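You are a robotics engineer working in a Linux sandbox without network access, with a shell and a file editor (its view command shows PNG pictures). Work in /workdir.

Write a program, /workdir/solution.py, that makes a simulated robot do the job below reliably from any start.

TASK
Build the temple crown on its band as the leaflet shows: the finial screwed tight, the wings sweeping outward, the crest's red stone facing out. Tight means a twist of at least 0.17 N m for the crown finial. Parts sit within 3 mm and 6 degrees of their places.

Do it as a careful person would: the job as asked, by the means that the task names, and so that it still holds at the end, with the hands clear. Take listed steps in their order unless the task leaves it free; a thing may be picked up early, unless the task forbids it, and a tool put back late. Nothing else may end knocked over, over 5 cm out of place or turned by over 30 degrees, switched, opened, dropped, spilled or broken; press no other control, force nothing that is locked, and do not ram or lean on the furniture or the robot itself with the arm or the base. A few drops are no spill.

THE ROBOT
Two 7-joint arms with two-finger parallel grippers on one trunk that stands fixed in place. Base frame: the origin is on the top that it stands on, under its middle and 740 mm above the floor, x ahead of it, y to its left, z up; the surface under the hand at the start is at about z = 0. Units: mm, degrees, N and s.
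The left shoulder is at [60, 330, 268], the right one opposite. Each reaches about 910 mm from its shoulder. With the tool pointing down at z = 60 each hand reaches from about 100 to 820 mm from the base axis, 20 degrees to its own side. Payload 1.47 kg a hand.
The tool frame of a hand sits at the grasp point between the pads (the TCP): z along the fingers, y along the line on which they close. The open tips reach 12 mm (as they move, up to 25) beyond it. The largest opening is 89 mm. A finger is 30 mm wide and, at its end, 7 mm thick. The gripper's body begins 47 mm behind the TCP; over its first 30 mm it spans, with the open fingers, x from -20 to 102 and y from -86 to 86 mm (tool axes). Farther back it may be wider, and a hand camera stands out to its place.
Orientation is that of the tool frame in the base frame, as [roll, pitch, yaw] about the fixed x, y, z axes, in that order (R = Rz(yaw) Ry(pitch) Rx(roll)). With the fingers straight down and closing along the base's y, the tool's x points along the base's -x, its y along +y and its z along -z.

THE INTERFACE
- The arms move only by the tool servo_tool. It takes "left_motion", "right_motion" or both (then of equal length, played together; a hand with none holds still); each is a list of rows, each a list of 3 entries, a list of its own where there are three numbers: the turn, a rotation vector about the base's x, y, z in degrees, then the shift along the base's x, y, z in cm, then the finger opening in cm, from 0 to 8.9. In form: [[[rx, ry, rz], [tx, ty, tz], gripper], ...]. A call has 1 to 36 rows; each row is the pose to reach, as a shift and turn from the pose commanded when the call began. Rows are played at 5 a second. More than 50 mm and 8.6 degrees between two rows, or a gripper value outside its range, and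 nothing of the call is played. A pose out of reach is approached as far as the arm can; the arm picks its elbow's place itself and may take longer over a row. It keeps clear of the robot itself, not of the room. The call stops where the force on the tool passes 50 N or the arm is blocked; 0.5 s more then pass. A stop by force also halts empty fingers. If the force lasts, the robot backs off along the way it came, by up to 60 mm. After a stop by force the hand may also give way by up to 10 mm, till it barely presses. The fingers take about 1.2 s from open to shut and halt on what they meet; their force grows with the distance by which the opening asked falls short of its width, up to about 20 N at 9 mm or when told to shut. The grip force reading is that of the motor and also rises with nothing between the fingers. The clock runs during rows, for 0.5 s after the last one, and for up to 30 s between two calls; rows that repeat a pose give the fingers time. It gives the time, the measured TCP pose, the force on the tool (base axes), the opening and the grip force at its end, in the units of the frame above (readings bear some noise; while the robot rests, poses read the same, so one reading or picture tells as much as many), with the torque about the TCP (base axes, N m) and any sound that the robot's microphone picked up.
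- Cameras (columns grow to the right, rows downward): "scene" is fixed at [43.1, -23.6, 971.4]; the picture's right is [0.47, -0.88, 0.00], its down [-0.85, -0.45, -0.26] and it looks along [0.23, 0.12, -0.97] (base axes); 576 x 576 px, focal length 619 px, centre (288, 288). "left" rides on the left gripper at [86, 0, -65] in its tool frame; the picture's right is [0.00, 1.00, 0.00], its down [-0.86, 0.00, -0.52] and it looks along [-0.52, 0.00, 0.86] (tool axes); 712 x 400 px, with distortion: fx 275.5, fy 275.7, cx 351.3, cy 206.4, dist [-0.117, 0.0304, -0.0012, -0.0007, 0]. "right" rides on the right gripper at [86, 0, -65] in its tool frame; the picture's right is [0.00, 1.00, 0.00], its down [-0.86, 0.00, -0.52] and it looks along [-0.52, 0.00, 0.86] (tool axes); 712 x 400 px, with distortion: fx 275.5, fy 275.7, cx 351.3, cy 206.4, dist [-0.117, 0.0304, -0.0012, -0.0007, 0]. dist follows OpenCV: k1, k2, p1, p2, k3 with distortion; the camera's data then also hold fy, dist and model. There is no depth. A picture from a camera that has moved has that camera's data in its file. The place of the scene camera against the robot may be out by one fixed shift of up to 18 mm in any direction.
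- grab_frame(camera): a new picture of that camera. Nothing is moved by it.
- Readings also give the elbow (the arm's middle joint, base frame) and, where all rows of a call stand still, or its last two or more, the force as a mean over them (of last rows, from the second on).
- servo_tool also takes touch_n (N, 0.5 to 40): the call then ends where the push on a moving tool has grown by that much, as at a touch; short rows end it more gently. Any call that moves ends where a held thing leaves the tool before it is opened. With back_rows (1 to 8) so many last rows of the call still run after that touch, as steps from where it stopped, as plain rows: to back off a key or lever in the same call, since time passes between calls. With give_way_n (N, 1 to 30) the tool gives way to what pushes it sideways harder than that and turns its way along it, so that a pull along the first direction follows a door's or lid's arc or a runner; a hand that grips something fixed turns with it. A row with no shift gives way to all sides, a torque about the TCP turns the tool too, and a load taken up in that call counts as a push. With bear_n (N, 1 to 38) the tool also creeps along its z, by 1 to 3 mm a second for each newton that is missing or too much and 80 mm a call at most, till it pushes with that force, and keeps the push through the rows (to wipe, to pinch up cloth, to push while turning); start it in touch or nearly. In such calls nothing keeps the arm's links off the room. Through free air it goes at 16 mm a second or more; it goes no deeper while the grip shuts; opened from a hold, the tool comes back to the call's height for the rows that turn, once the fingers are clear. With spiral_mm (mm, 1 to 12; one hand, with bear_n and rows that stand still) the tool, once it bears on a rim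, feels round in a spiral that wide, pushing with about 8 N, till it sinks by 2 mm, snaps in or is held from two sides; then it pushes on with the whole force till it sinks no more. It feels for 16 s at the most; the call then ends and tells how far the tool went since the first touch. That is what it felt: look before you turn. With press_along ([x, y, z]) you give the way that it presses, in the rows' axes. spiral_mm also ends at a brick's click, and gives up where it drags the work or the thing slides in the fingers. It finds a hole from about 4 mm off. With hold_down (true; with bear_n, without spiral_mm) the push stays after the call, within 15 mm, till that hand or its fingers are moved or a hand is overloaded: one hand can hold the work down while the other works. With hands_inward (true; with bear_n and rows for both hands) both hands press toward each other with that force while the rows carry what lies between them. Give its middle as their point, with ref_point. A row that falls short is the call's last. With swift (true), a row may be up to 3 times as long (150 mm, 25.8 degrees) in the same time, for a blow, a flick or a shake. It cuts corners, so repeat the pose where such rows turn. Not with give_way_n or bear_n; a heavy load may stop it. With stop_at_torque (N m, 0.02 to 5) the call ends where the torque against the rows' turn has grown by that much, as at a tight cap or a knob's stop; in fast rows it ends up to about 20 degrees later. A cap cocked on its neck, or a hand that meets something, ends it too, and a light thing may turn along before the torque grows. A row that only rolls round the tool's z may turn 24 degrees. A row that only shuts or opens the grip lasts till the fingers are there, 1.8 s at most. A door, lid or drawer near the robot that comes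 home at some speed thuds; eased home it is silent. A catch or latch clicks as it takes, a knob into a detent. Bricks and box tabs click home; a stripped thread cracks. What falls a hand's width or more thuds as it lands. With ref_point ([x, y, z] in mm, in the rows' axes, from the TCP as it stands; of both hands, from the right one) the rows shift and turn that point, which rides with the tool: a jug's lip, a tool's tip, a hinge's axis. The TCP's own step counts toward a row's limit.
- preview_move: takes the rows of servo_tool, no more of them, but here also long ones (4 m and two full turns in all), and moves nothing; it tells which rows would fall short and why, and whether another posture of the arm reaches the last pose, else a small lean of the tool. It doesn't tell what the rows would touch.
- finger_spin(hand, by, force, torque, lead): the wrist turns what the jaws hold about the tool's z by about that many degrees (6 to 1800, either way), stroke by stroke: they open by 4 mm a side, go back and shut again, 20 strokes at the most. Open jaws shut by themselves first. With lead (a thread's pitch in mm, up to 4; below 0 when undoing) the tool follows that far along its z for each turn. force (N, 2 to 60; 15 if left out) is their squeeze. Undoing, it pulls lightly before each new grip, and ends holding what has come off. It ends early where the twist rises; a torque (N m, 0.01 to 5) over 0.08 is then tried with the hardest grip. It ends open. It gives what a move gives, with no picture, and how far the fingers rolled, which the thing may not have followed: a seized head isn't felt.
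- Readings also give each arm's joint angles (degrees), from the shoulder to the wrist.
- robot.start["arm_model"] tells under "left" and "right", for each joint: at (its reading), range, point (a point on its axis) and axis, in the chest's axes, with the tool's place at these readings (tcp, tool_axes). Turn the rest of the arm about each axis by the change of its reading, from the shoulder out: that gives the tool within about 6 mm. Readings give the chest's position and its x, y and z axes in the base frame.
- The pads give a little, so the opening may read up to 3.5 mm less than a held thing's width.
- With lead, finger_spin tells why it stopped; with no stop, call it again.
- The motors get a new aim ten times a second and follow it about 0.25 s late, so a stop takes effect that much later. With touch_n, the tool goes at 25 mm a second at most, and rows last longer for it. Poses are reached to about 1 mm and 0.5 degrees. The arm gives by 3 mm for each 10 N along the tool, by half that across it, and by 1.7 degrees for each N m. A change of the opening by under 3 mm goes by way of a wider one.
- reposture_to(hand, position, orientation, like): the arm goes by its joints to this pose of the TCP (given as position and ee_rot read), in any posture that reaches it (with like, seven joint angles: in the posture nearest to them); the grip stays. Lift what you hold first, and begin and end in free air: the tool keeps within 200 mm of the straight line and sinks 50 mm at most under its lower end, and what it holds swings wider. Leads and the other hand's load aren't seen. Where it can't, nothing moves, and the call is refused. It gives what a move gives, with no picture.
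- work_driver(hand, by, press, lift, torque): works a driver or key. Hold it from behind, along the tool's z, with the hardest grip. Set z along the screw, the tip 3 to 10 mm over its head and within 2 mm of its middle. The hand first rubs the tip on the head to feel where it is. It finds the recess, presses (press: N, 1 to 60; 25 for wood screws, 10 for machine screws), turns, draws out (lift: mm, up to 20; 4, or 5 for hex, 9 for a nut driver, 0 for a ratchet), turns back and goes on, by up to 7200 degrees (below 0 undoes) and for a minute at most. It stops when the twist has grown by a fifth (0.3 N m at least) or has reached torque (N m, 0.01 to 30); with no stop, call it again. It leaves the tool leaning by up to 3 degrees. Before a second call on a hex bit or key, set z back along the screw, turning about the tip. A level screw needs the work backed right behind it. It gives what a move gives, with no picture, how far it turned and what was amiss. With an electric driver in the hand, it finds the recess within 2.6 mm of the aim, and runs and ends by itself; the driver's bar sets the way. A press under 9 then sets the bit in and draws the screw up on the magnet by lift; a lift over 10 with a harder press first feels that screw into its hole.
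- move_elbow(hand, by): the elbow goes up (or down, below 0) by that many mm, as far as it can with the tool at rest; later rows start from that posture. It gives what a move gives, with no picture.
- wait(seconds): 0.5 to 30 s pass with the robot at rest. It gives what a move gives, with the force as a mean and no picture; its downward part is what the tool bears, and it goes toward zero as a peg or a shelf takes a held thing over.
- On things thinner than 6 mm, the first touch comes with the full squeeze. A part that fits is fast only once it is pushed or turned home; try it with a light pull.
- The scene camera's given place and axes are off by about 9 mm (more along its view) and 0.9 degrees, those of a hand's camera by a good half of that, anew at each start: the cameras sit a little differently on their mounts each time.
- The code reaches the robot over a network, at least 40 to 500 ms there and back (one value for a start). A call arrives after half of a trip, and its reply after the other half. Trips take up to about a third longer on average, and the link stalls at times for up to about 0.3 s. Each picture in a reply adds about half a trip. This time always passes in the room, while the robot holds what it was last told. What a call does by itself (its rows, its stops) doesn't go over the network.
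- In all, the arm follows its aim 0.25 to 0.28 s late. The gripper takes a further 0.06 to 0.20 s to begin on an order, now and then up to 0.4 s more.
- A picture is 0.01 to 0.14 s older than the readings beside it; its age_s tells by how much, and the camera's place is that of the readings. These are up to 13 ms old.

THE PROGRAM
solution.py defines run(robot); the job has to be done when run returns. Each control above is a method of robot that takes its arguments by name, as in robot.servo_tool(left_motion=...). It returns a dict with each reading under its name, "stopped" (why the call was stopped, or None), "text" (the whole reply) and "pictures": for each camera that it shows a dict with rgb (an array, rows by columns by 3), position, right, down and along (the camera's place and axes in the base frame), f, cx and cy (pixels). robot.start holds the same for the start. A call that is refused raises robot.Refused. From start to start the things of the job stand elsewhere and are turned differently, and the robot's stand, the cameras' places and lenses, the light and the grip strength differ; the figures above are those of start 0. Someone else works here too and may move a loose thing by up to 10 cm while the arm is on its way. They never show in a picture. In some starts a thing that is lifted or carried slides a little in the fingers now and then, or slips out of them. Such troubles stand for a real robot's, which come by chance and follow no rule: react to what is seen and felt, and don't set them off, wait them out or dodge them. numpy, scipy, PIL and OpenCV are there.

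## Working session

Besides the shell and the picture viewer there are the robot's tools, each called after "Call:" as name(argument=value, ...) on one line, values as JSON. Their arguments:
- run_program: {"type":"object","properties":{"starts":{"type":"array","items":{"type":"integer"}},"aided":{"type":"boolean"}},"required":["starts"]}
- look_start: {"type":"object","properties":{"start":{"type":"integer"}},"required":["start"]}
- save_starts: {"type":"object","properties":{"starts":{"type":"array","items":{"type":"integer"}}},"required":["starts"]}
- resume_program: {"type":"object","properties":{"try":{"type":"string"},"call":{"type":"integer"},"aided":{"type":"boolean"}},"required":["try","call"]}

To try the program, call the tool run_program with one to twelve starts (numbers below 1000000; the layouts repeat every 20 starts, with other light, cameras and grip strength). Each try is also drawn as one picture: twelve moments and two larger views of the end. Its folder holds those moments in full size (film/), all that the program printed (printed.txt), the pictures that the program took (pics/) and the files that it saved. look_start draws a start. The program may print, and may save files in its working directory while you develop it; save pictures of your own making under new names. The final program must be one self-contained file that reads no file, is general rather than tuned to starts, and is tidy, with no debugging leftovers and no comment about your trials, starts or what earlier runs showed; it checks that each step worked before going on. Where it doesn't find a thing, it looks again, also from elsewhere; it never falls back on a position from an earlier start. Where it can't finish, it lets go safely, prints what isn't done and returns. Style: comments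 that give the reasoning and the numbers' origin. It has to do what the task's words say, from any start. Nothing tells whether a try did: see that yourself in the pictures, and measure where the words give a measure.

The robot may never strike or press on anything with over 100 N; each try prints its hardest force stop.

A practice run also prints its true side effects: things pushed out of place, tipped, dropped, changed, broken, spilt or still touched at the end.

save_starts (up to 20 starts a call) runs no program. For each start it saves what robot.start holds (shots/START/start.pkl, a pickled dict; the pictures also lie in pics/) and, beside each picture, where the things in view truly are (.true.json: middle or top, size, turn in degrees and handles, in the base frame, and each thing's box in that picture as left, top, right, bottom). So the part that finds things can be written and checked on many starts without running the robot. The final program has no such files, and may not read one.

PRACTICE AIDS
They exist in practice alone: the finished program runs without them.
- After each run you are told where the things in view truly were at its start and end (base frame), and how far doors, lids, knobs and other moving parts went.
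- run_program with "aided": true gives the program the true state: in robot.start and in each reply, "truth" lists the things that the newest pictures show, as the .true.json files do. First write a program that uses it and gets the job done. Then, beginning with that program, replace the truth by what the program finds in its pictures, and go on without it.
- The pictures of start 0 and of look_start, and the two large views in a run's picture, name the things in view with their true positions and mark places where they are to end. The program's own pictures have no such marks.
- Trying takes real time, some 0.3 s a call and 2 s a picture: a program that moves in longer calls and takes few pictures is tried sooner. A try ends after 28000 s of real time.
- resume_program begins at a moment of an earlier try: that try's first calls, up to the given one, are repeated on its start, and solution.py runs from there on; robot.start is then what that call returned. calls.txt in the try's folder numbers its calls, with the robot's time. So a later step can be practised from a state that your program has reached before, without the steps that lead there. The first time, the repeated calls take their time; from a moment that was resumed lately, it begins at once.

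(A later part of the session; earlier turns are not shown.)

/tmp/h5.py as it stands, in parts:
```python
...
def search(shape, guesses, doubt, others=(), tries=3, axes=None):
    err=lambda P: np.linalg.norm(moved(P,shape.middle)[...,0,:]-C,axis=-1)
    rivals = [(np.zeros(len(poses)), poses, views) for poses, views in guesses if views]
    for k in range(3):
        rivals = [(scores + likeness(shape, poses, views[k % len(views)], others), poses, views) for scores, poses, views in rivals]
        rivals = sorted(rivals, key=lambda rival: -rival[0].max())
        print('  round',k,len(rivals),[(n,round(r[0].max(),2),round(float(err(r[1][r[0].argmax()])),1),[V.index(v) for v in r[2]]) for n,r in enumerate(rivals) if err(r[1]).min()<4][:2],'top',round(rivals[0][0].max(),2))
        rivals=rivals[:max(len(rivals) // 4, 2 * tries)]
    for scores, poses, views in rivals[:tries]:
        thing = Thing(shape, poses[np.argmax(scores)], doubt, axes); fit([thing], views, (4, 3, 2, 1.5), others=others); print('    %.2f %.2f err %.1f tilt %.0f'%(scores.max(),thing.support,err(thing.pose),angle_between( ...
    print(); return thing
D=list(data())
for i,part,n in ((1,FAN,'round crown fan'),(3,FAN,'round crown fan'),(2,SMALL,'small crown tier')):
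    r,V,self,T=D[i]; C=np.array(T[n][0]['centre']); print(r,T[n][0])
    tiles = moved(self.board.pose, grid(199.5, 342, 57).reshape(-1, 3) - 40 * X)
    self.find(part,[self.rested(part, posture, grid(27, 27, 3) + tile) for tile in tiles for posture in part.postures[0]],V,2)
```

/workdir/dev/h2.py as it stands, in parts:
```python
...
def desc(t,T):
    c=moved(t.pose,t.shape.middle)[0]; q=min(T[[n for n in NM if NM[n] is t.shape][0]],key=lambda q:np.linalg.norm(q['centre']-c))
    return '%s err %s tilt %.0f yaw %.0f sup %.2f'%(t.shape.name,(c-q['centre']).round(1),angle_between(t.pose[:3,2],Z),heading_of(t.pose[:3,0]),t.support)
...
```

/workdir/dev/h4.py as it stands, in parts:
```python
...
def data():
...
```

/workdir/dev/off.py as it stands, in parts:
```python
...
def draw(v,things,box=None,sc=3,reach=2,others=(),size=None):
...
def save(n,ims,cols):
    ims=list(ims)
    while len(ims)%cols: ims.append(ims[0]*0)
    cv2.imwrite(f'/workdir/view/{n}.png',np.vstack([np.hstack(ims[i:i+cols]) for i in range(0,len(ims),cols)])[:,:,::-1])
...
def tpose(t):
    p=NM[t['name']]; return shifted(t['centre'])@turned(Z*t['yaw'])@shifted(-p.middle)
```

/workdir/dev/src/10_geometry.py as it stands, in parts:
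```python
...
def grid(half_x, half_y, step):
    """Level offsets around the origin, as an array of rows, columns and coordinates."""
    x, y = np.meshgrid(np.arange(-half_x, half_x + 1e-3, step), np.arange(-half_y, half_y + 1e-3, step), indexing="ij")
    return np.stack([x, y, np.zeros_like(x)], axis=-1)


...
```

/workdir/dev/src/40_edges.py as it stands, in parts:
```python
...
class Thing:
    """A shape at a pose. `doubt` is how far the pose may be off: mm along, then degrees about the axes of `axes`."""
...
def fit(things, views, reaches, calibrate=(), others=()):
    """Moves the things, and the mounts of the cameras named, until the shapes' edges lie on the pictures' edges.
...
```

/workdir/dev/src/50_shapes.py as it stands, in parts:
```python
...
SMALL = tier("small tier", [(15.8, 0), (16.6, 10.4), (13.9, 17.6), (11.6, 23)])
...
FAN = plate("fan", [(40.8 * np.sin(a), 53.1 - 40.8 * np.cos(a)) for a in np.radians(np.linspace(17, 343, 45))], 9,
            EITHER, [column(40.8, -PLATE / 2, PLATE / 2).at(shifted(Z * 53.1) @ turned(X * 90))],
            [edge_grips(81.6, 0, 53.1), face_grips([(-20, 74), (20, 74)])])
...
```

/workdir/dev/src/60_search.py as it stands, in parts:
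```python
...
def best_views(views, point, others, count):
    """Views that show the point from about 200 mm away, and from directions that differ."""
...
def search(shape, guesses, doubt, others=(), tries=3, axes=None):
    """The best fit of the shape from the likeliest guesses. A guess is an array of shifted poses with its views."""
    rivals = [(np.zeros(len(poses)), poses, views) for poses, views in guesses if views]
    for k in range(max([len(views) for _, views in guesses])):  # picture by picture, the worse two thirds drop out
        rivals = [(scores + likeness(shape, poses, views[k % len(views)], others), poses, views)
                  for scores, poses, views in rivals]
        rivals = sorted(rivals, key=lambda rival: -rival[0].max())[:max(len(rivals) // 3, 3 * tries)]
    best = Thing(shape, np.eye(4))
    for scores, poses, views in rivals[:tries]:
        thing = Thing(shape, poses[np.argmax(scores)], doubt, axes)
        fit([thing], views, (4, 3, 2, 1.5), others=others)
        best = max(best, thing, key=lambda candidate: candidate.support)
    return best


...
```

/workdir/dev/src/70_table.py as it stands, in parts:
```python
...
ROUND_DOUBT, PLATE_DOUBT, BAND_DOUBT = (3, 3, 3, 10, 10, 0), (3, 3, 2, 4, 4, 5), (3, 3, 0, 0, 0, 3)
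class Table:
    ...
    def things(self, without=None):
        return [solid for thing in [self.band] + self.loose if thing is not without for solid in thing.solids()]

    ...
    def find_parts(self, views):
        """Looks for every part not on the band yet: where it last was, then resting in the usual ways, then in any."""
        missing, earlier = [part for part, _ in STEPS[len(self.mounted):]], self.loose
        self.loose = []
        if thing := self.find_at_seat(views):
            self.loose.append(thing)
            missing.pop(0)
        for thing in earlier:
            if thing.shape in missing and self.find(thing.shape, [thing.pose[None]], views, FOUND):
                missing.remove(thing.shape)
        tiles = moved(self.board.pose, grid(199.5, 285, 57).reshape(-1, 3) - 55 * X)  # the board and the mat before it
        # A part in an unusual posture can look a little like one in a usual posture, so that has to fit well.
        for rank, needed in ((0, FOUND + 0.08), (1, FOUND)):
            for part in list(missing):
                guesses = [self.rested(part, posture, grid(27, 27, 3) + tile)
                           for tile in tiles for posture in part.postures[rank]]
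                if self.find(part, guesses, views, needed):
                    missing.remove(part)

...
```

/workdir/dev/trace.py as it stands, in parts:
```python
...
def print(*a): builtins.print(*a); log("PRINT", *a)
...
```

View /workdir/view/f1.png

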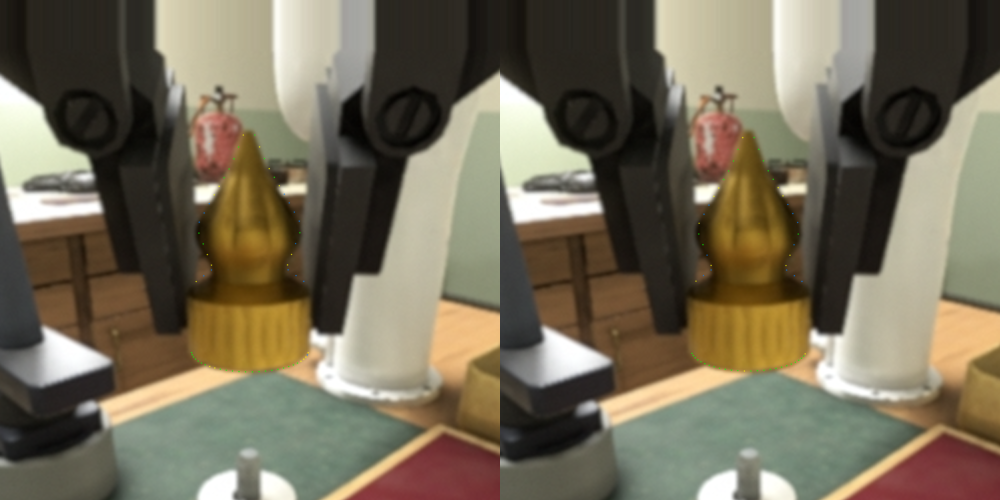

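```bash
cd /workdir; python3 - <<'E'
s=open('/tmp/h5.py').read()
s=s.replace("for k in range(3):","for k in range(6):").replace("len(rivals) // 4, 2 * tries","len(rivals) // 3, 3 * tries").replace("views[k % len(views)], others), poses, views) for scores","views[k % len(views)], others), poses, views) for scores").replace("grid(199.5, 342, 57).reshape(-1, 3) - 40 * X","grid(199.5, 285, 57).reshape(-1, 3) - 55 * X").replace("round(r[0].max(),2)","round(float(r[0].max()),2)").replace("][:2],'top'","][:1],'top'")
s=s.replace("((1,FAN,'round crown fan'),(3,FAN,'round crown fan'),(2,SMALL,'small crown tier'))","((2,SMALL,'small crown tier'),(4,SMALL,'small crown tier'),(4,FAN,'round crown fan'))")
s=s.replace("    tiles =","    near=best_views(V,C,[],6); th=Thing(part,tpose(T[n][0]),ROUND_DOUBT); fit([th],near,(4,3,2,1.5),others=self.things()); print('true',desc(th,T)); ims+=[draw(v,[Thing(part,tpose(T[n][0]))],(C,45+40*part.flat),size=230,others=self.things()) for v in near]\n    tiles =").replace("D=list(data())","D=list(data()); ims=[]")+"save('f1',ims,6)\n"
open('/tmp/h5.py','w').write(s)
E
python3 /tmp/h5.py
```

```text
013_start16 {'name': 'small crown tier', 'centre': [426.0, 201.0, 24.0], 'size': [32.0, 32.0, 23.0], 'yaw': -7.0, 'tilt': 0, 'foot_top_z': [12.0, 35.0]}
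true small tier err [-0.1  0.3  0.2] tilt 0 yaw -7 sup 0.62
  round 0 176 [(53, 0.37, 9.9, [11, 12, 14, 5, 1, 15])] top 0.7
  round 1 58 [(6, 0.82, 3.2, [11, 12, 14, 5, 1, 15])] top 0.96
  round 2 19 [(0, 1.62, 1.2, [11, 12, 14, 5, 1, 15])] top 1.62
  round 3 18 [(0, 2.23, 1.2, [11, 12, 14, 5, 1, 15])] top 2.23
  round 4 18 [(0, 2.82, 1.2, [11, 12, 14, 5, 1, 15])] top 2.82
  round 5 18 [(0, 3.3, 1.2, [11, 12, 14, 5, 1, 15])] top 3.3
    3.30 0.30 err 0.8 tilt 175    2.23 0.17 err 11.5 tilt 179    2.23 0.46 err 310.0 tilt 173    2.13 0.14 err 60.8 tilt 3    2.12 0.18 err 335.5 tilt 1    2.09 0.12 err 245.6 tilt 2
015_12 {'name': 'small crown tier', 'centre': [412.0, -42.0, 24.0], 'size': [32.0, 32.0, 23.0], 'yaw': -118.0, 'tilt': 0, 'foot_top_z': [12.0, 35.0]}
true small tier err [-0.6 -0.6  0.2] tilt 2 yaw -118 sup 0.53
  round 0 176 [(0, 0.9, 1.9, [13, 16, 8, 6, 1, 17])] top 0.9
  round 1 58 [(0, 1.75, 1.9, [13, 16, 8, 6, 1, 17])] top 1.75
  round 2 19 [(0, 2.58, 1.9, [13, 16, 8, 6, 1, 17])] top 2.58
  round 3 18 [(0, 3.45, 1.9, [13, 16, 8, 6, 1, 17])] top 3.45
  round 4 18 [(0, 4.36, 1.9, [13, 16, 8, 6, 1, 17])] top 4.36
  round 5 18 [(0, 4.75, 1.9, [13, 16, 8, 6, 1, 17])] top 4.75
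    4.75 0.48 err 1.1 tilt 0    3.88 0.33 err 3.0 tilt 173    3.14 0.31 err 274.2 tilt 177    2.76 0.21 err 194.3 tilt 5    2.54 0.19 err 282.9 tilt 4    2.53 0.19 err 199.6 tilt 6
015_12 {'name': 'round crown fan', 'centre': [355.0, -250.0, 60.0], 'size': [82.0, 4.0, 94.0], 'yaw': -90.0, 'tilt': 0, 'foot_top_z': [13.0, 107.0]}
true fan err [-0.1 -0.4  0.3] tilt 0 yaw -90 sup 0.51
  round 0 352 [(18, 0.72, 2.6, [16, 12, 17, 0, 13, 6])] top 1.0
  round 1 117 [(27, 1.04, 2.6, [16, 12, 17, 0, 13, 6])] top 1.63
  round 2 39 [(12, 1.51, 2.6, [16, 12, 17, 0, 13, 6])] top 2.03
  round 3 18 [(1, 2.41, 2.6, [16, 12, 17, 0, 13, 6])] top 2.41
  round 4 18 [(0, 3.31, 2.6, [16, 12, 17, 0, 13, 6])] top 3.31
  round 5 18 [(0, 4.16, 2.6, [16, 12, 17, 0, 13, 6])] top 4.16
    4.16 0.41 err 1.6 tilt 1    4.15 0.41 err 1.6 tilt 1    3.22 0.19 err 512.5 tilt 0    3.17 0.18 err 511.5 tilt 1    3.08 0.19 err 514.4 tilt 1    3.04 0.19 err 515.4 tilt 2
```

View /workdir/view/f1.png

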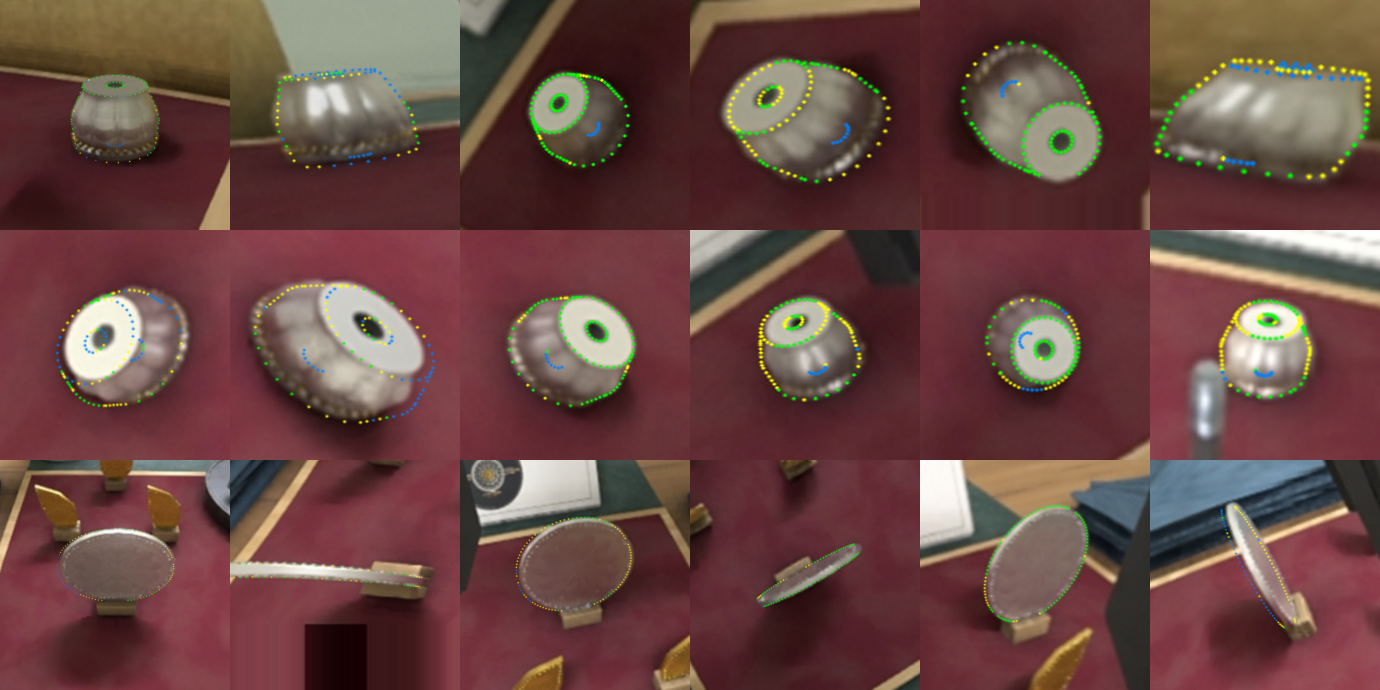

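```bash
cd /workdir; ls dev dev/src runs | head -100; wc -l dev/src/*; cat dev/build.sh
```

```text
dev:
ba.py
base.py
build.sh
cal.pkl
cal13.pkl
chk.py
e1.py
e2.py
e3.py
e4.py
e5.py
e6.py
e7.py
final.py
h2.py
h4.py
m1.py
m2.py
m3.py
m4.py
m5.py
mk.py
off.py
p1.py
s1.py
s2.py
s3.py
src
src_v0
t1.py
trace.py
v1.py
v10.py
v11.py
v2.py
v3.py
v4.py
v5.py
v6.py
v7.py
v8.py
v9.py
vis0.py
x1.py

dev/src:
10_geometry.py
20_kinematics.py
30_arm.py
40_edges.py
50_shapes.py
60_search.py
70_table.py
80_job.py

runs:
002_start1
003_start0
004_start0
005_start0
006_start0
007_start0
008_start12
009_start7
010_start0
010_start15
010_start17
010_start2
011_start1
011_start10
011_start11
011_start12
011_start14
011_start18
011_start19
011_start5
011_start6
011_start8
012_start11
013_start16
013_start3
013_start7
014_start11
015_start12
015_start7
  157 dev/src/10_geometry.py
   93 dev/src/20_kinematics.py
  237 dev/src/30_arm.py
  248 dev/src/40_edges.py
  144 dev/src/50_shapes.py
   60 dev/src/60_search.py
  175 dev/src/70_table.py
  296 dev/src/80_job.py
 1410 total
#!/bin/bash
cd /workdir; cat dev/src/[1-9]*.py > dev/final.py
if [ "$1" = final ]; then cp dev/final.py solution.py; else cat dev/final.py dev/trace.py > solution.py; fi
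python3 -c "import ast;ast.parse(open('/workdir/solution.py').read())" && wc -l solution.py
```

```bash
cd /workdir; cat dev/src/10_* dev/src/20_*
```

```text
import collections
import functools
import itertools

import cv2
import numpy as np
from scipy.spatial.transform import Rotation

# --------------------------------------------------------------------------- geometry
# Lengths are in mm and angles in degrees. A pose is a 4 x 4 matrix.

X, Y, Z = np.eye(3)
inverse = np.linalg.inv


def unit(vectors):
    return vectors / np.maximum(np.linalg.norm(vectors, axis=-1, keepdims=True), 1e-9)


def wrap(angle):
    return (angle + 180) % 360 - 180


def angle_between(a, b):
    return np.degrees(np.arctan2(np.linalg.norm(np.cross(a, b), axis=-1), np.sum(a * b, axis=-1)))


def heading_of(vector):
    return np.degrees(np.arctan2(vector[..., 1], vector[..., 0]))


def shifted(offset):
    pose = np.eye(4)
    pose[:3, 3] = offset
    return pose


def turned(rotation_vector):
    pose = np.eye(4)
    pose[:3, :3] = Rotation.from_rotvec(rotation_vector, degrees=True).as_matrix()
    return pose


def turn_of(pose):
    return Rotation.from_matrix(pose[..., :3, :3]).as_rotvec(degrees=True)


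def swing(a, b):
    """The shortest turn that takes direction a to direction b."""
    return turned(unit(np.cross(a, b) + 1e-8 * X) * angle_between(a, b))


def place(pose):
    return pose[..., :3, 3]


def moved(pose, points):
    return points @ np.swapaxes(pose[..., :3, :3], -1, -2) + place(pose)[..., None, :]


def raised(pose, height):
    return shifted(Z * height) @ pose


def apart(pose, other):
    """The mm and the degrees between two poses."""
    return np.linalg.norm(place(pose) - place(other)), np.linalg.norm(turn_of(pose @ inverse(other)))


def between(start, goal, share):
    pose = turned(turn_of(goal @ inverse(start)) * share) @ start
    pose[:3, 3] = place(start) + (place(goal) - place(start)) * share
    return pose


def pointing(heading, tilt):
    """Fingers down and camera side toward the heading; a tilt above 0 lifts the camera side."""
    return turned(Z * heading) @ turned(-Y * tilt) @ turned(X * 180)


def all_round(count, pose=np.eye(4)):
    """The pose turned about the vertical in equal steps."""
    return np.array([turned(Z * heading) @ pose for heading in np.arange(count) * 360 / count])


def grid(half_x, half_y, step):
    """Level offsets around the origin, as an array of rows, columns and coordinates."""
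    x, y = np.meshgrid(np.arange(-half_x, half_x + 1e-3, step), np.arange(-half_y, half_y + 1e-3, step), indexing="ij")
    return np.stack([x, y, np.zeros_like(x)], axis=-1)


def spread(pose, offsets):
    poses = np.tile(pose, (offsets.size // 3, 1, 1))
    poses[:, :3, 3] += offsets.reshape(-1, 3)
    return poses


class Solid:
    """A box, or a cylinder about its own z, given by two opposite corners in some frame.

    A cylinder's radius may shrink by `taper` toward its top, which counts for distances only.
    """

    def __init__(self, low, high, cylinder=False, frame=np.eye(4), taper=0):
        self.low, self.high, self.cylinder = np.minimum(low, high), np.maximum(low, high), cylinder
        self.frame, self.taper, self.half = frame, taper, (self.high - self.low) / 2
        self.middle, self.size = moved(frame, (self.high + self.low) / 2)[0], np.linalg.norm(self.half)

    def at(self, pose):
        return Solid(self.low, self.high, self.cylinder, pose @ self.frame, self.taper)

    def distance(self, points):
        x, y, z = np.moveaxis((points - self.middle) @ self.frame[:3, :3], -1, 0)
        if self.cylinder:
            x = np.hypot(x, y) - self.half[0] + self.taper * np.clip(0.5 + z / self.half[2] / 2, 0, 1)
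            y = np.minimum(x, 0)
        else:
            x, y = np.abs(x) - self.half[0], np.abs(y) - self.half[1]
        z = np.abs(z) - self.half[2]
        outside = np.sqrt(np.maximum(x, 0) ** 2 + np.maximum(y, 0) ** 2 + np.maximum(z, 0) ** 2)
        return outside + np.minimum(np.maximum(np.maximum(x, y), z), 0)

    def hides(self, points, eye, margin):
        """Whether the solid, grown by the margin, lies between the eye and each point."""
        half = np.maximum(self.half + margin, 0.1)
        origin, ray = (points - self.middle) @ self.frame[:3, :3], (eye - points) @ self.frame[:3, :3] + 1e-9
        middle, reach = -origin / ray, half / np.abs(ray)
        if self.cylinder:
            length = np.sum(ray[:, :2] ** 2, axis=1, keepdims=True)
            middle[:, :2] = -np.sum((origin * ray)[:, :2], axis=1, keepdims=True) / length
            room = half[0] ** 2 - np.sum((origin + middle * ray)[:, :2] ** 2, axis=1, keepdims=True)
            reach[:, :2] = np.sign(room) * np.sqrt(np.abs(room) / length)
        return np.maximum((middle - reach).max(axis=1), 0) < np.minimum((middle + reach).min(axis=1), 1)

    def surface(self, spacing):
        counts = np.ceil(2 * self.half / spacing).astype(int) + 1
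        grid = np.array(list(itertools.product(*[np.linspace(-1, 1, n) for n in counts])))
        grid = grid[np.abs(grid).max(axis=1) == 1]
        if self.cylinder:
            grid[:, :2] = unit(grid[:, :2]) * np.abs(grid[:, :2]).max(axis=1, keepdims=True)
        return (grid * self.half) @ self.frame[:3, :3].T + self.middle


def column(radius, bottom, top, x=0, y=0, taper=0):
    return Solid([x - radius, y - radius, bottom], [x + radius, y + radius, top], cylinder=True, taper=taper)


def clearance(points, solids, margins=0, far=60.0):
    """The least distance, up to `far`, from each set of points (last but one axis) to any of the solids."""
    least = np.full(points.shape[:-2], far)
    low, high = points.min(axis=-2), points.max(axis=-2)
    for solid in solids:
        near = solid.distance((low + high) / 2) - np.linalg.norm(high - low, axis=-1) / 2 < least + np.max(margins)
        if near.any():
            least[near] = np.minimum(least[near], (solid.distance(points[near]) - margins).min(axis=-1))
    return least


# --------------------------------------------------------------------------- the robot's shape

FULL_OPENING = 89
# The hand camera in the tool frame, as specified; columns: right, down, along, place.
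CAMERA_MOUNT = shifted([86, 0, -65]) @ turned(-Y * 31.07) @ turned(Z * 90)


def fingertip(opening):
    """How far the tips reach past the TCP: they swing on 55 mm links, from 12 mm open to 25 mm shut."""
    return np.sqrt(55 ** 2 - (opening / 2 - 9) ** 2) - 30


def finger_solids(opening):
    """Pad, back, knuckle and links of both fingers in the tool frame, measured from pictures."""
    gap, tip, linkage = opening / 2, fingertip(opening), 54 + 0.4 * opening
    return [Solid([-width, side * gap, tip - back], [width, side * outer, tip - front])
            for side in (1, -1)
            for width, outer, back, front in ((16, gap + 7, 41, 0), (9, gap + 14, 45, 8), (15, gap + 20, 60, 41),
                                              (8, gap + 30, 70, 48), (15, linkage, 100, 60))]


# The gripper's body in three steps and its plug; the camera and its stalk.
PALM = [Solid([-23, -54, -60], [23, 54, -45]), Solid([-33, -54, -100], [33, 54, -60]), column(42, -170, -100),
        Solid([-58, -20, -125], [-30, 20, -75])]
CAMERA_BODY = [Solid([70, -22, -92], [106, 22, -50]), Solid([33, -10, -125], [80, 10, -80])]
PALM_POINTS = np.vstack([solid.surface(18) for solid in PALM + CAMERA_BODY])


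def hand_points(*openings):
    """Points on the hand's surface, with the fingers at each of the openings."""
    return np.vstack([PALM_POINTS] + [solid.surface(8 if solid.high[2] > -20 else 15)
                                      for opening in openings for solid in finger_solids(opening)])


LINK_RADIUS = 52
MAST = [column(50, 0, 60), Solid([-75, -28, 0], [68, 28, 105]), Solid([-80, -18, 0], [18, 18, 1000])]  # of the scene camera


class Chain:
    """The kinematics of one arm, from robot.start["arm_model"], for many postures at once."""

    def __init__(self, model, chest):
        self.zero, self.limits = np.array(model["at"]), np.array(model["range"])
        self.points = moved(chest, np.array(model["point"]))
        self.axes = unit(np.array(model["axis"])) @ chest[:3, :3].T
        tool = shifted(model["tcp"])
        tool[:3, :3] = Rotation.from_matrix(np.array(model["tool_axes"]).T).as_matrix()
        self.tool = chest @ tool

    def forward(self, joints):
        """The tool's poses, and a point on each joint's axis with that axis."""
        pose, points, axes = np.tile(np.eye(4), (len(joints), 1, 1)), [], []
        for point, axis, angle in zip(self.points, self.axes, (joints - self.zero).T):
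            points.append(pose[:, :3, :3] @ point + place(pose))
            axes.append(pose[:, :3, :3] @ axis)
            step = np.tile(np.eye(4), (len(joints), 1, 1))
            step[:, :3, :3] = Rotation.from_rotvec(np.outer(angle, axis), degrees=True).as_matrix()
            step[:, :3, 3] = point - step[:, :3, :3] @ point
            pose = pose @ step
        return pose @ self.tool, np.stack(points, axis=1), np.stack(axes, axis=1)

    def solve(self, goals):
        """Elbow-up postures for the goals, and the degrees that each has to spare at its joints' ends."""
        joints = np.tile([0.0, -10, 0, 120, 0, 70, 0], (len(goals), 1))
        wrists = place(goals) - 200 * goals[:, :3, 2]
        joints[:, 0] = heading_of(wrists - self.points[0]) * np.sign(self.axes[0, 2])
        # Damped least squares for the place and the direction of the tool. The freedom that is
        # left goes into keeping the upper arm (joint 3) and the forearm (joint 5) unrolled.
        unroll = np.diag([0, 0, 1, 0, 0.25, 0]) * 1e-3
        for _ in range(30):
            tool, points, axes = self.forward(joints)
            along = tool[:, None, :3, 2]
            jacobian = np.concatenate([np.cross(axes, place(tool)[:, None] - points) / 150,
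                                       np.cross(axes, along)], axis=2)[:, :6]
            error = np.concatenate([(place(goals) - place(tool)) / 150, goals[:, :3, 2] - along[:, 0]], axis=1)
            normal = jacobian @ np.swapaxes(jacobian, 1, 2) + unroll + 2e-3 * np.eye(6)
            pull = jacobian @ error[..., None] - (np.radians(joints[:, :6]) @ unroll)[..., None]
            step = np.degrees(np.linalg.solve(normal, pull)[..., 0])
            joints[:, :6] += step / np.maximum(1, np.abs(step).max(axis=1, keepdims=True) / 15)
        tool, _, axes = self.forward(joints)
        joints[:, 6] = np.sum(turn_of(goals @ inverse(tool)) * axes[:, 6], axis=1)
        spare = np.minimum(joints - self.limits[:, 0], self.limits[:, 1] - joints).min(axis=1)
        missed = np.linalg.norm(place(goals) - place(tool), axis=1) + angle_between(goals[:, :3, 2], tool[:, :3, 2])
        return joints, np.where(missed < 3, spare, -missed)

    def link_points(self, joints):
        """Points along the middle of the arm, from the elbow to the flange."""
        tool, points, _ = self.forward(joints)
        flange = place(tool) - 190 * tool[:, :3, 2]
        forearm = [points[:, 3] + (points[:, 5] - points[:, 3]) * share for share in np.linspace(0, 1, 6)]
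        return np.stack(forearm + [points[:, 6], flange], axis=1)
```

```bash
cd /workdir; cat dev/src/30_*
```

```text
# --------------------------------------------------------------------------- moving an arm

TRAVEL_FLOOR = 205  # a hand crosses the table above this: the finished crown is 189 mm high


class Trouble(Exception):
    """A step did not work out. It may be tried again."""


def still(opening, rows=1):
    return [[[0, 0, 0], [0, 0, 0], opening / 10]] * rows


def lean_and_heading(pose):
    """Splits a tool's orientation into a lean away from straight down and a heading."""
    lean = swing(-Z, pose[:3, 2])
    return turn_of(lean), heading_of((inverse(lean) @ pose)[:3, 0])


def straight(start, goal, step=45, turn=8.4):
    """Poses up to the goal, within what one row may shift and turn (50 mm, 8.6 degrees)."""
    distance, angle = apart(start, goal)
    count = int(np.ceil(max(distance / step, angle / turn, 1)))
    return [between(start, goal, share) for share in np.linspace(0, 1, count + 1)[1:]]


def crossing_height(poses, points):
    """How high the TCP has to be for all the points to clear everything on the table."""
    return np.maximum(poses[:, 2, 3], TRAVEL_FLOOR - (poses[:, 2, :3] @ points.T).min(axis=1))


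class Arm:
    """One arm with its gripper and camera."""

    def __init__(self, robot, side):
        self.robot, self.side, self.reply = robot, side, robot.start
        chest = shifted(robot.start["chest position"])
        chest[:3, :3] = np.array(robot.start["chest axes"]).T
        self.chain = Chain(robot.start["arm_model"][side], chest)
        self.shoulder = self.chain.points[0]
        self.outward = np.sign(self.shoulder[1])
        self.column = column(LINK_RADIUS, 0, self.shoulder[2] + 62, *self.shoulder[:2])
        self.opening = FULL_OPENING  # as ordered
        self.mount_error = np.eye(4)  # from the camera's given pose to its true one
        self.part = self.grips = self.held = None  # what the hand holds, how, and its pose in the tool frame
        self.partner = None

    def reading(self, name):
        return np.array(self.reply[f"{self.side}_{name}"], float)

    @property
    def pose(self):
        pose = shifted(self.reading("position"))
        pose[:3, :3] = Rotation.from_euler("xyz", self.reading("ee_rot"), degrees=True).as_matrix()
        return pose

    @property
    def width(self):
        return float(np.clip(self.reading("width"), 0, FULL_OPENING))

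    @property
    def stopped(self):
        return self.reply["stopped"]

    def holds(self):
        """The pads give by up to 3.5 mm, but never down to nothing on a 4 mm plate."""
        return self.part is not None and max(self.grips.width - 4, 1.5) < self.width < self.grips.width + 3

    def hand_solids(self):
        return [solid.at(self.pose) for solid in PALM + finger_solids(self.width)]

    def solids(self):
        joints = self.reading("joint angles")[None]
        # The upper arm leaves the shoulder sideways, along the second joint's axis.
        side = self.chain.forward(joints)[2][0, 1]
        links = np.vstack([self.shoulder, self.shoulder + 130 * side, self.chain.link_points(joints)[0]])
        return (self.hand_solids() + [solid.at(self.pose) for solid in CAMERA_BODY]
                + [column(LINK_RADIUS, 0, np.linalg.norm(b - a)).at(shifted(a) @ swing(Z, b - a))
                   for a, b in zip(links, links[1:])])

    def load_solids(self):
        return [solid.at(self.pose @ self.held) for solid in self.part.solids] if self.part else []

    def room(self, poses, joints, points, solids):
        """The clearance of hand and links, less a margin that grows away from the fingertips."""
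        margins = 0.5 + 0.05 * np.maximum(np.linalg.norm(points, axis=1) - 30, 0)
        return np.minimum(clearance(moved(poses, points), solids, margins),
                          clearance(self.chain.link_points(joints), solids, LINK_RADIUS + 5))

    def leeway(self, poses, joints, points):
        """How far hand and links stay out of the room that the robot, by preview_move, keeps round its own body."""
        hand, links = moved(poses, points[::3]), self.chain.link_points(joints)
        other = [self.partner.column] + self.partner.solids()
        return np.min([np.minimum(clearance(hand, solids, hand_gap), clearance(links, solids, link_gap))
                       for solids, hand_gap, link_gap in ((MAST, 5, 55), ([self.column], 40, 40), (other, 50, 100))], 0)

    def merit(self, poses, points, solids, slack=0):
        """How comfortable each pose is, up to 12; -inf where it is out of reach or, by over `slack`, out of room."""
        above = poses.copy()
        above[:, 2, 3] = crossing_height(poses, points)
        (joints, spare), (joints_above, spare_above) = self.chain.solve(poses), self.chain.solve(above)
        spare, merits = np.minimum(spare, spare_above), np.full(len(poses), -np.inf)
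        usable = np.flatnonzero((spare > 1) & (np.abs(joints[:, 6] - joints_above[:, 6]) < 180))
        for some in np.array_split(usable, len(usable) // 100 + 1):  # a few at a time, to spare memory
            room = self.room(poses[some], joints[some], points, solids) + slack
            leeway = np.minimum(self.leeway(poses[some], joints[some], points),
                                self.leeway(above[some], joints_above[some], points))
            shares = np.clip([room / 4, spare[some] / 25, leeway / 40], 0, 1)
            merits[some] = np.where(shares.min(axis=0) > 0, 4 * np.sqrt(shares).sum(axis=0), -np.inf)
        return merits

    def call(self, control, **arguments):
        try:
            self.reply = getattr(self.robot, control)(**arguments)
        except self.robot.Refused as refusal:
            raise Trouble(f"{control} was refused: {refusal}")

    def rows(self, rows, **options):
        self.call("servo_tool", **{self.side + "_motion": rows}, **options)

    def rows_for(self, path, origin):
        return [[turn_of(pose @ inverse(origin)).tolist(), ((place(pose) - place(origin)) / 10).tolist(),
                 self.opening / 10] for pose in path]

    def play(self, path, **options):
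        """Follows the poses until the path ends or the robot stops."""
        origin = self.pose
        for first in range(0, len(path), 36):
            piece = path[first:first + 36]
            self.rows(self.rows_for(piece, origin), **options)
            origin = piece[-1]
            if self.stopped:
                return

    def glide(self, goal, step=25, **options):
        self.play(straight(self.pose, goal, step), **options)

    def set_opening(self, opening):
        self.opening = float(np.clip(opening, 0, FULL_OPENING))
        self.rows(still(self.opening))

    def settle(self, goal):
        """Joint friction leaves a move up to 1.5 mm off; damped corrections bring that under 0.4 mm."""
        for _ in range(6):
            error = place(goal) - place(self.pose)
            if np.linalg.norm(error[:2]) < 0.4 and abs(error[2]) < 1 and apart(self.pose, goal)[1] < 0.7:
                return
            self.glide(between(self.pose, goal, 0.7))

    def crossing(self, goal, bulge, winding):
        """Poses from here to the goal, bent away from the shoulder and with a whole turn added if asked."""
        start = self.pose
        (lean, heading), (end_lean, end_heading) = lean_and_heading(start), lean_and_heading(goal)
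        sweep, run = wrap(end_heading - heading) + winding, place(goal) - place(start)
        away = unit((place(start) + run / 2 - self.shoulder) * [1, 1, 0]) * bulge
        count = max((np.linalg.norm(run) + 4 * bulge) / 40, np.hypot(sweep, np.linalg.norm(end_lean - lean)) / 7, 1)
        return np.array([shifted(place(start) + run * s + away * 4 * s * (1 - s))
                         @ turned(lean + (end_lean - lean) * s) @ pointing(heading + sweep * s, 0)
                         for s in np.linspace(0, 1, int(np.ceil(count)) + 1)])

    def route(self, goal, solids):
        """The way across that keeps farthest from the joints' ends and from everything around; empty if none."""
        points = hand_points(max(self.width, self.opening))[::2]
        if self.part:
            points = np.vstack([points, moved(self.held, self.part.points)])
        solids, routes = solids + self.partner.load_solids(), []
        for bulge, winding, extra in itertools.product((0, 70, 140), (0, 360, -360), (0, 80)):
            path = self.crossing(goal, bulge, winding)
            # Each pose is raised just as far as it needs, but the path never dips between its ends.
            needed = crossing_height(path, points) + extra
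            path[:, 2, 3] = np.minimum(np.maximum.accumulate(needed), np.maximum.accumulate(needed[::-1])[::-1])
            joints, spare = self.chain.solve(path)
            if abs(np.unwrap(np.r_[self.reading("joint angles")[6], joints[:, 6]], period=360)[-1]) > 180:
                continue  # the wrist would have to roll through its stop
            spare = spare.min()
            room = min(self.room(path, joints, points, solids).min(), self.leeway(path, joints, points).min())
            routes.append((min(spare, 8) + min(room, 25) - (bulge + extra) / 100, len(routes), path))
            if spare >= 8 and room >= 25:
                break
        return list(max(routes)[2]) if routes else []

    def reaches(self, goal, opening, solids):
        """Asks the robot itself, which knows its body better than the model here does."""
        route = self.route(goal, solids)
        if not route:
            return False
        path = route[::-len(route) // 30][::-1] + [goal]  # thinned out to the 36 rows of one call
        rows = [[turn, shift, opening / 10] for turn, shift, _ in self.rows_for(path, self.pose)]
        return "fall short" not in self.robot.preview_move(**{self.side + "_motion": rows})["text"]

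    def travel(self, goal, solids):
        """Goes up, across above everything on the table, and down to the goal."""
        legs = [self.pose, *self.route(goal, solids), goal]
        if len(legs) == 2:
            raise Trouble(f"the {self.side} arm has no route")
        self.play([pose for a, b in zip(legs, legs[1:]) if not np.allclose(a, b, atol=1e-3)
                   for pose in straight(a, b)] + [goal])
        if self.stopped:
            raise Trouble(f"the {self.side} arm was stopped on its way: {self.stopped}")
        self.raise_elbow()
        distance, angle = apart(self.pose, goal)
        if distance > 10 or angle > 4:
            raise Trouble(f"the {self.side} arm fell short of its goal")

    def raise_elbow(self):
        """The robot lets its elbow drift sideways on long moves; all plans count on an upright one."""
        if abs(self.reading("joint angles")[2] - self.chain.solve(self.pose[None])[0][0, 2]) > 25:
            self.call("move_elbow", hand=self.side, by=250)

    def park(self, solids):
        """Moves out to the arm's own side, which leaves the whole board to the other one."""
        goal = shifted(self.shoulder * [1, 1, 0] + [170, 440 * self.outward, 290]) @ pointing(30 * self.outward, 0)
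        if apart(self.pose, goal)[0] > 20:
            self.travel(goal, solids)

    def look(self):
        self.rows(still(self.opening, 2))  # a picture is older than its readings, so the hand has to be at rest
        picture = self.robot.grab_frame(camera=self.side)["pictures"][self.side]
        return View(picture, self, self.pose, self.hand_solids() + self.partner.solids())

    def look_at(self, target, heading, tilt, distance, solids):
        """A picture of the target from the pose asked for or a comfortable one near it; None if there is none."""
        changes = np.array(list(itertools.product((0, 12, -12, 25, -25, 40, -40), (0, 10, -10, -20), (0, 40))))
        poses = []
        for turn, lean, back in changes:
            tool = pointing(heading + turn, tilt + lean)
            poses.append(shifted(target - moved(tool @ CAMERA_MOUNT, Z * (distance + back))[0]) @ tool)
        everything = solids + [column(2000, 0, TRAVEL_FLOOR - 45)] + self.partner.load_solids()
        merits = self.merit(np.array(poses), hand_points(FULL_OPENING), everything) - np.abs(changes).sum(axis=1) / 15
        if not np.isfinite(merits.max()):
            return None
        self.travel(poses[np.argmax(merits)], solids)
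        if self.opening < FULL_OPENING:
            self.set_opening(FULL_OPENING)
        return self.look()
```

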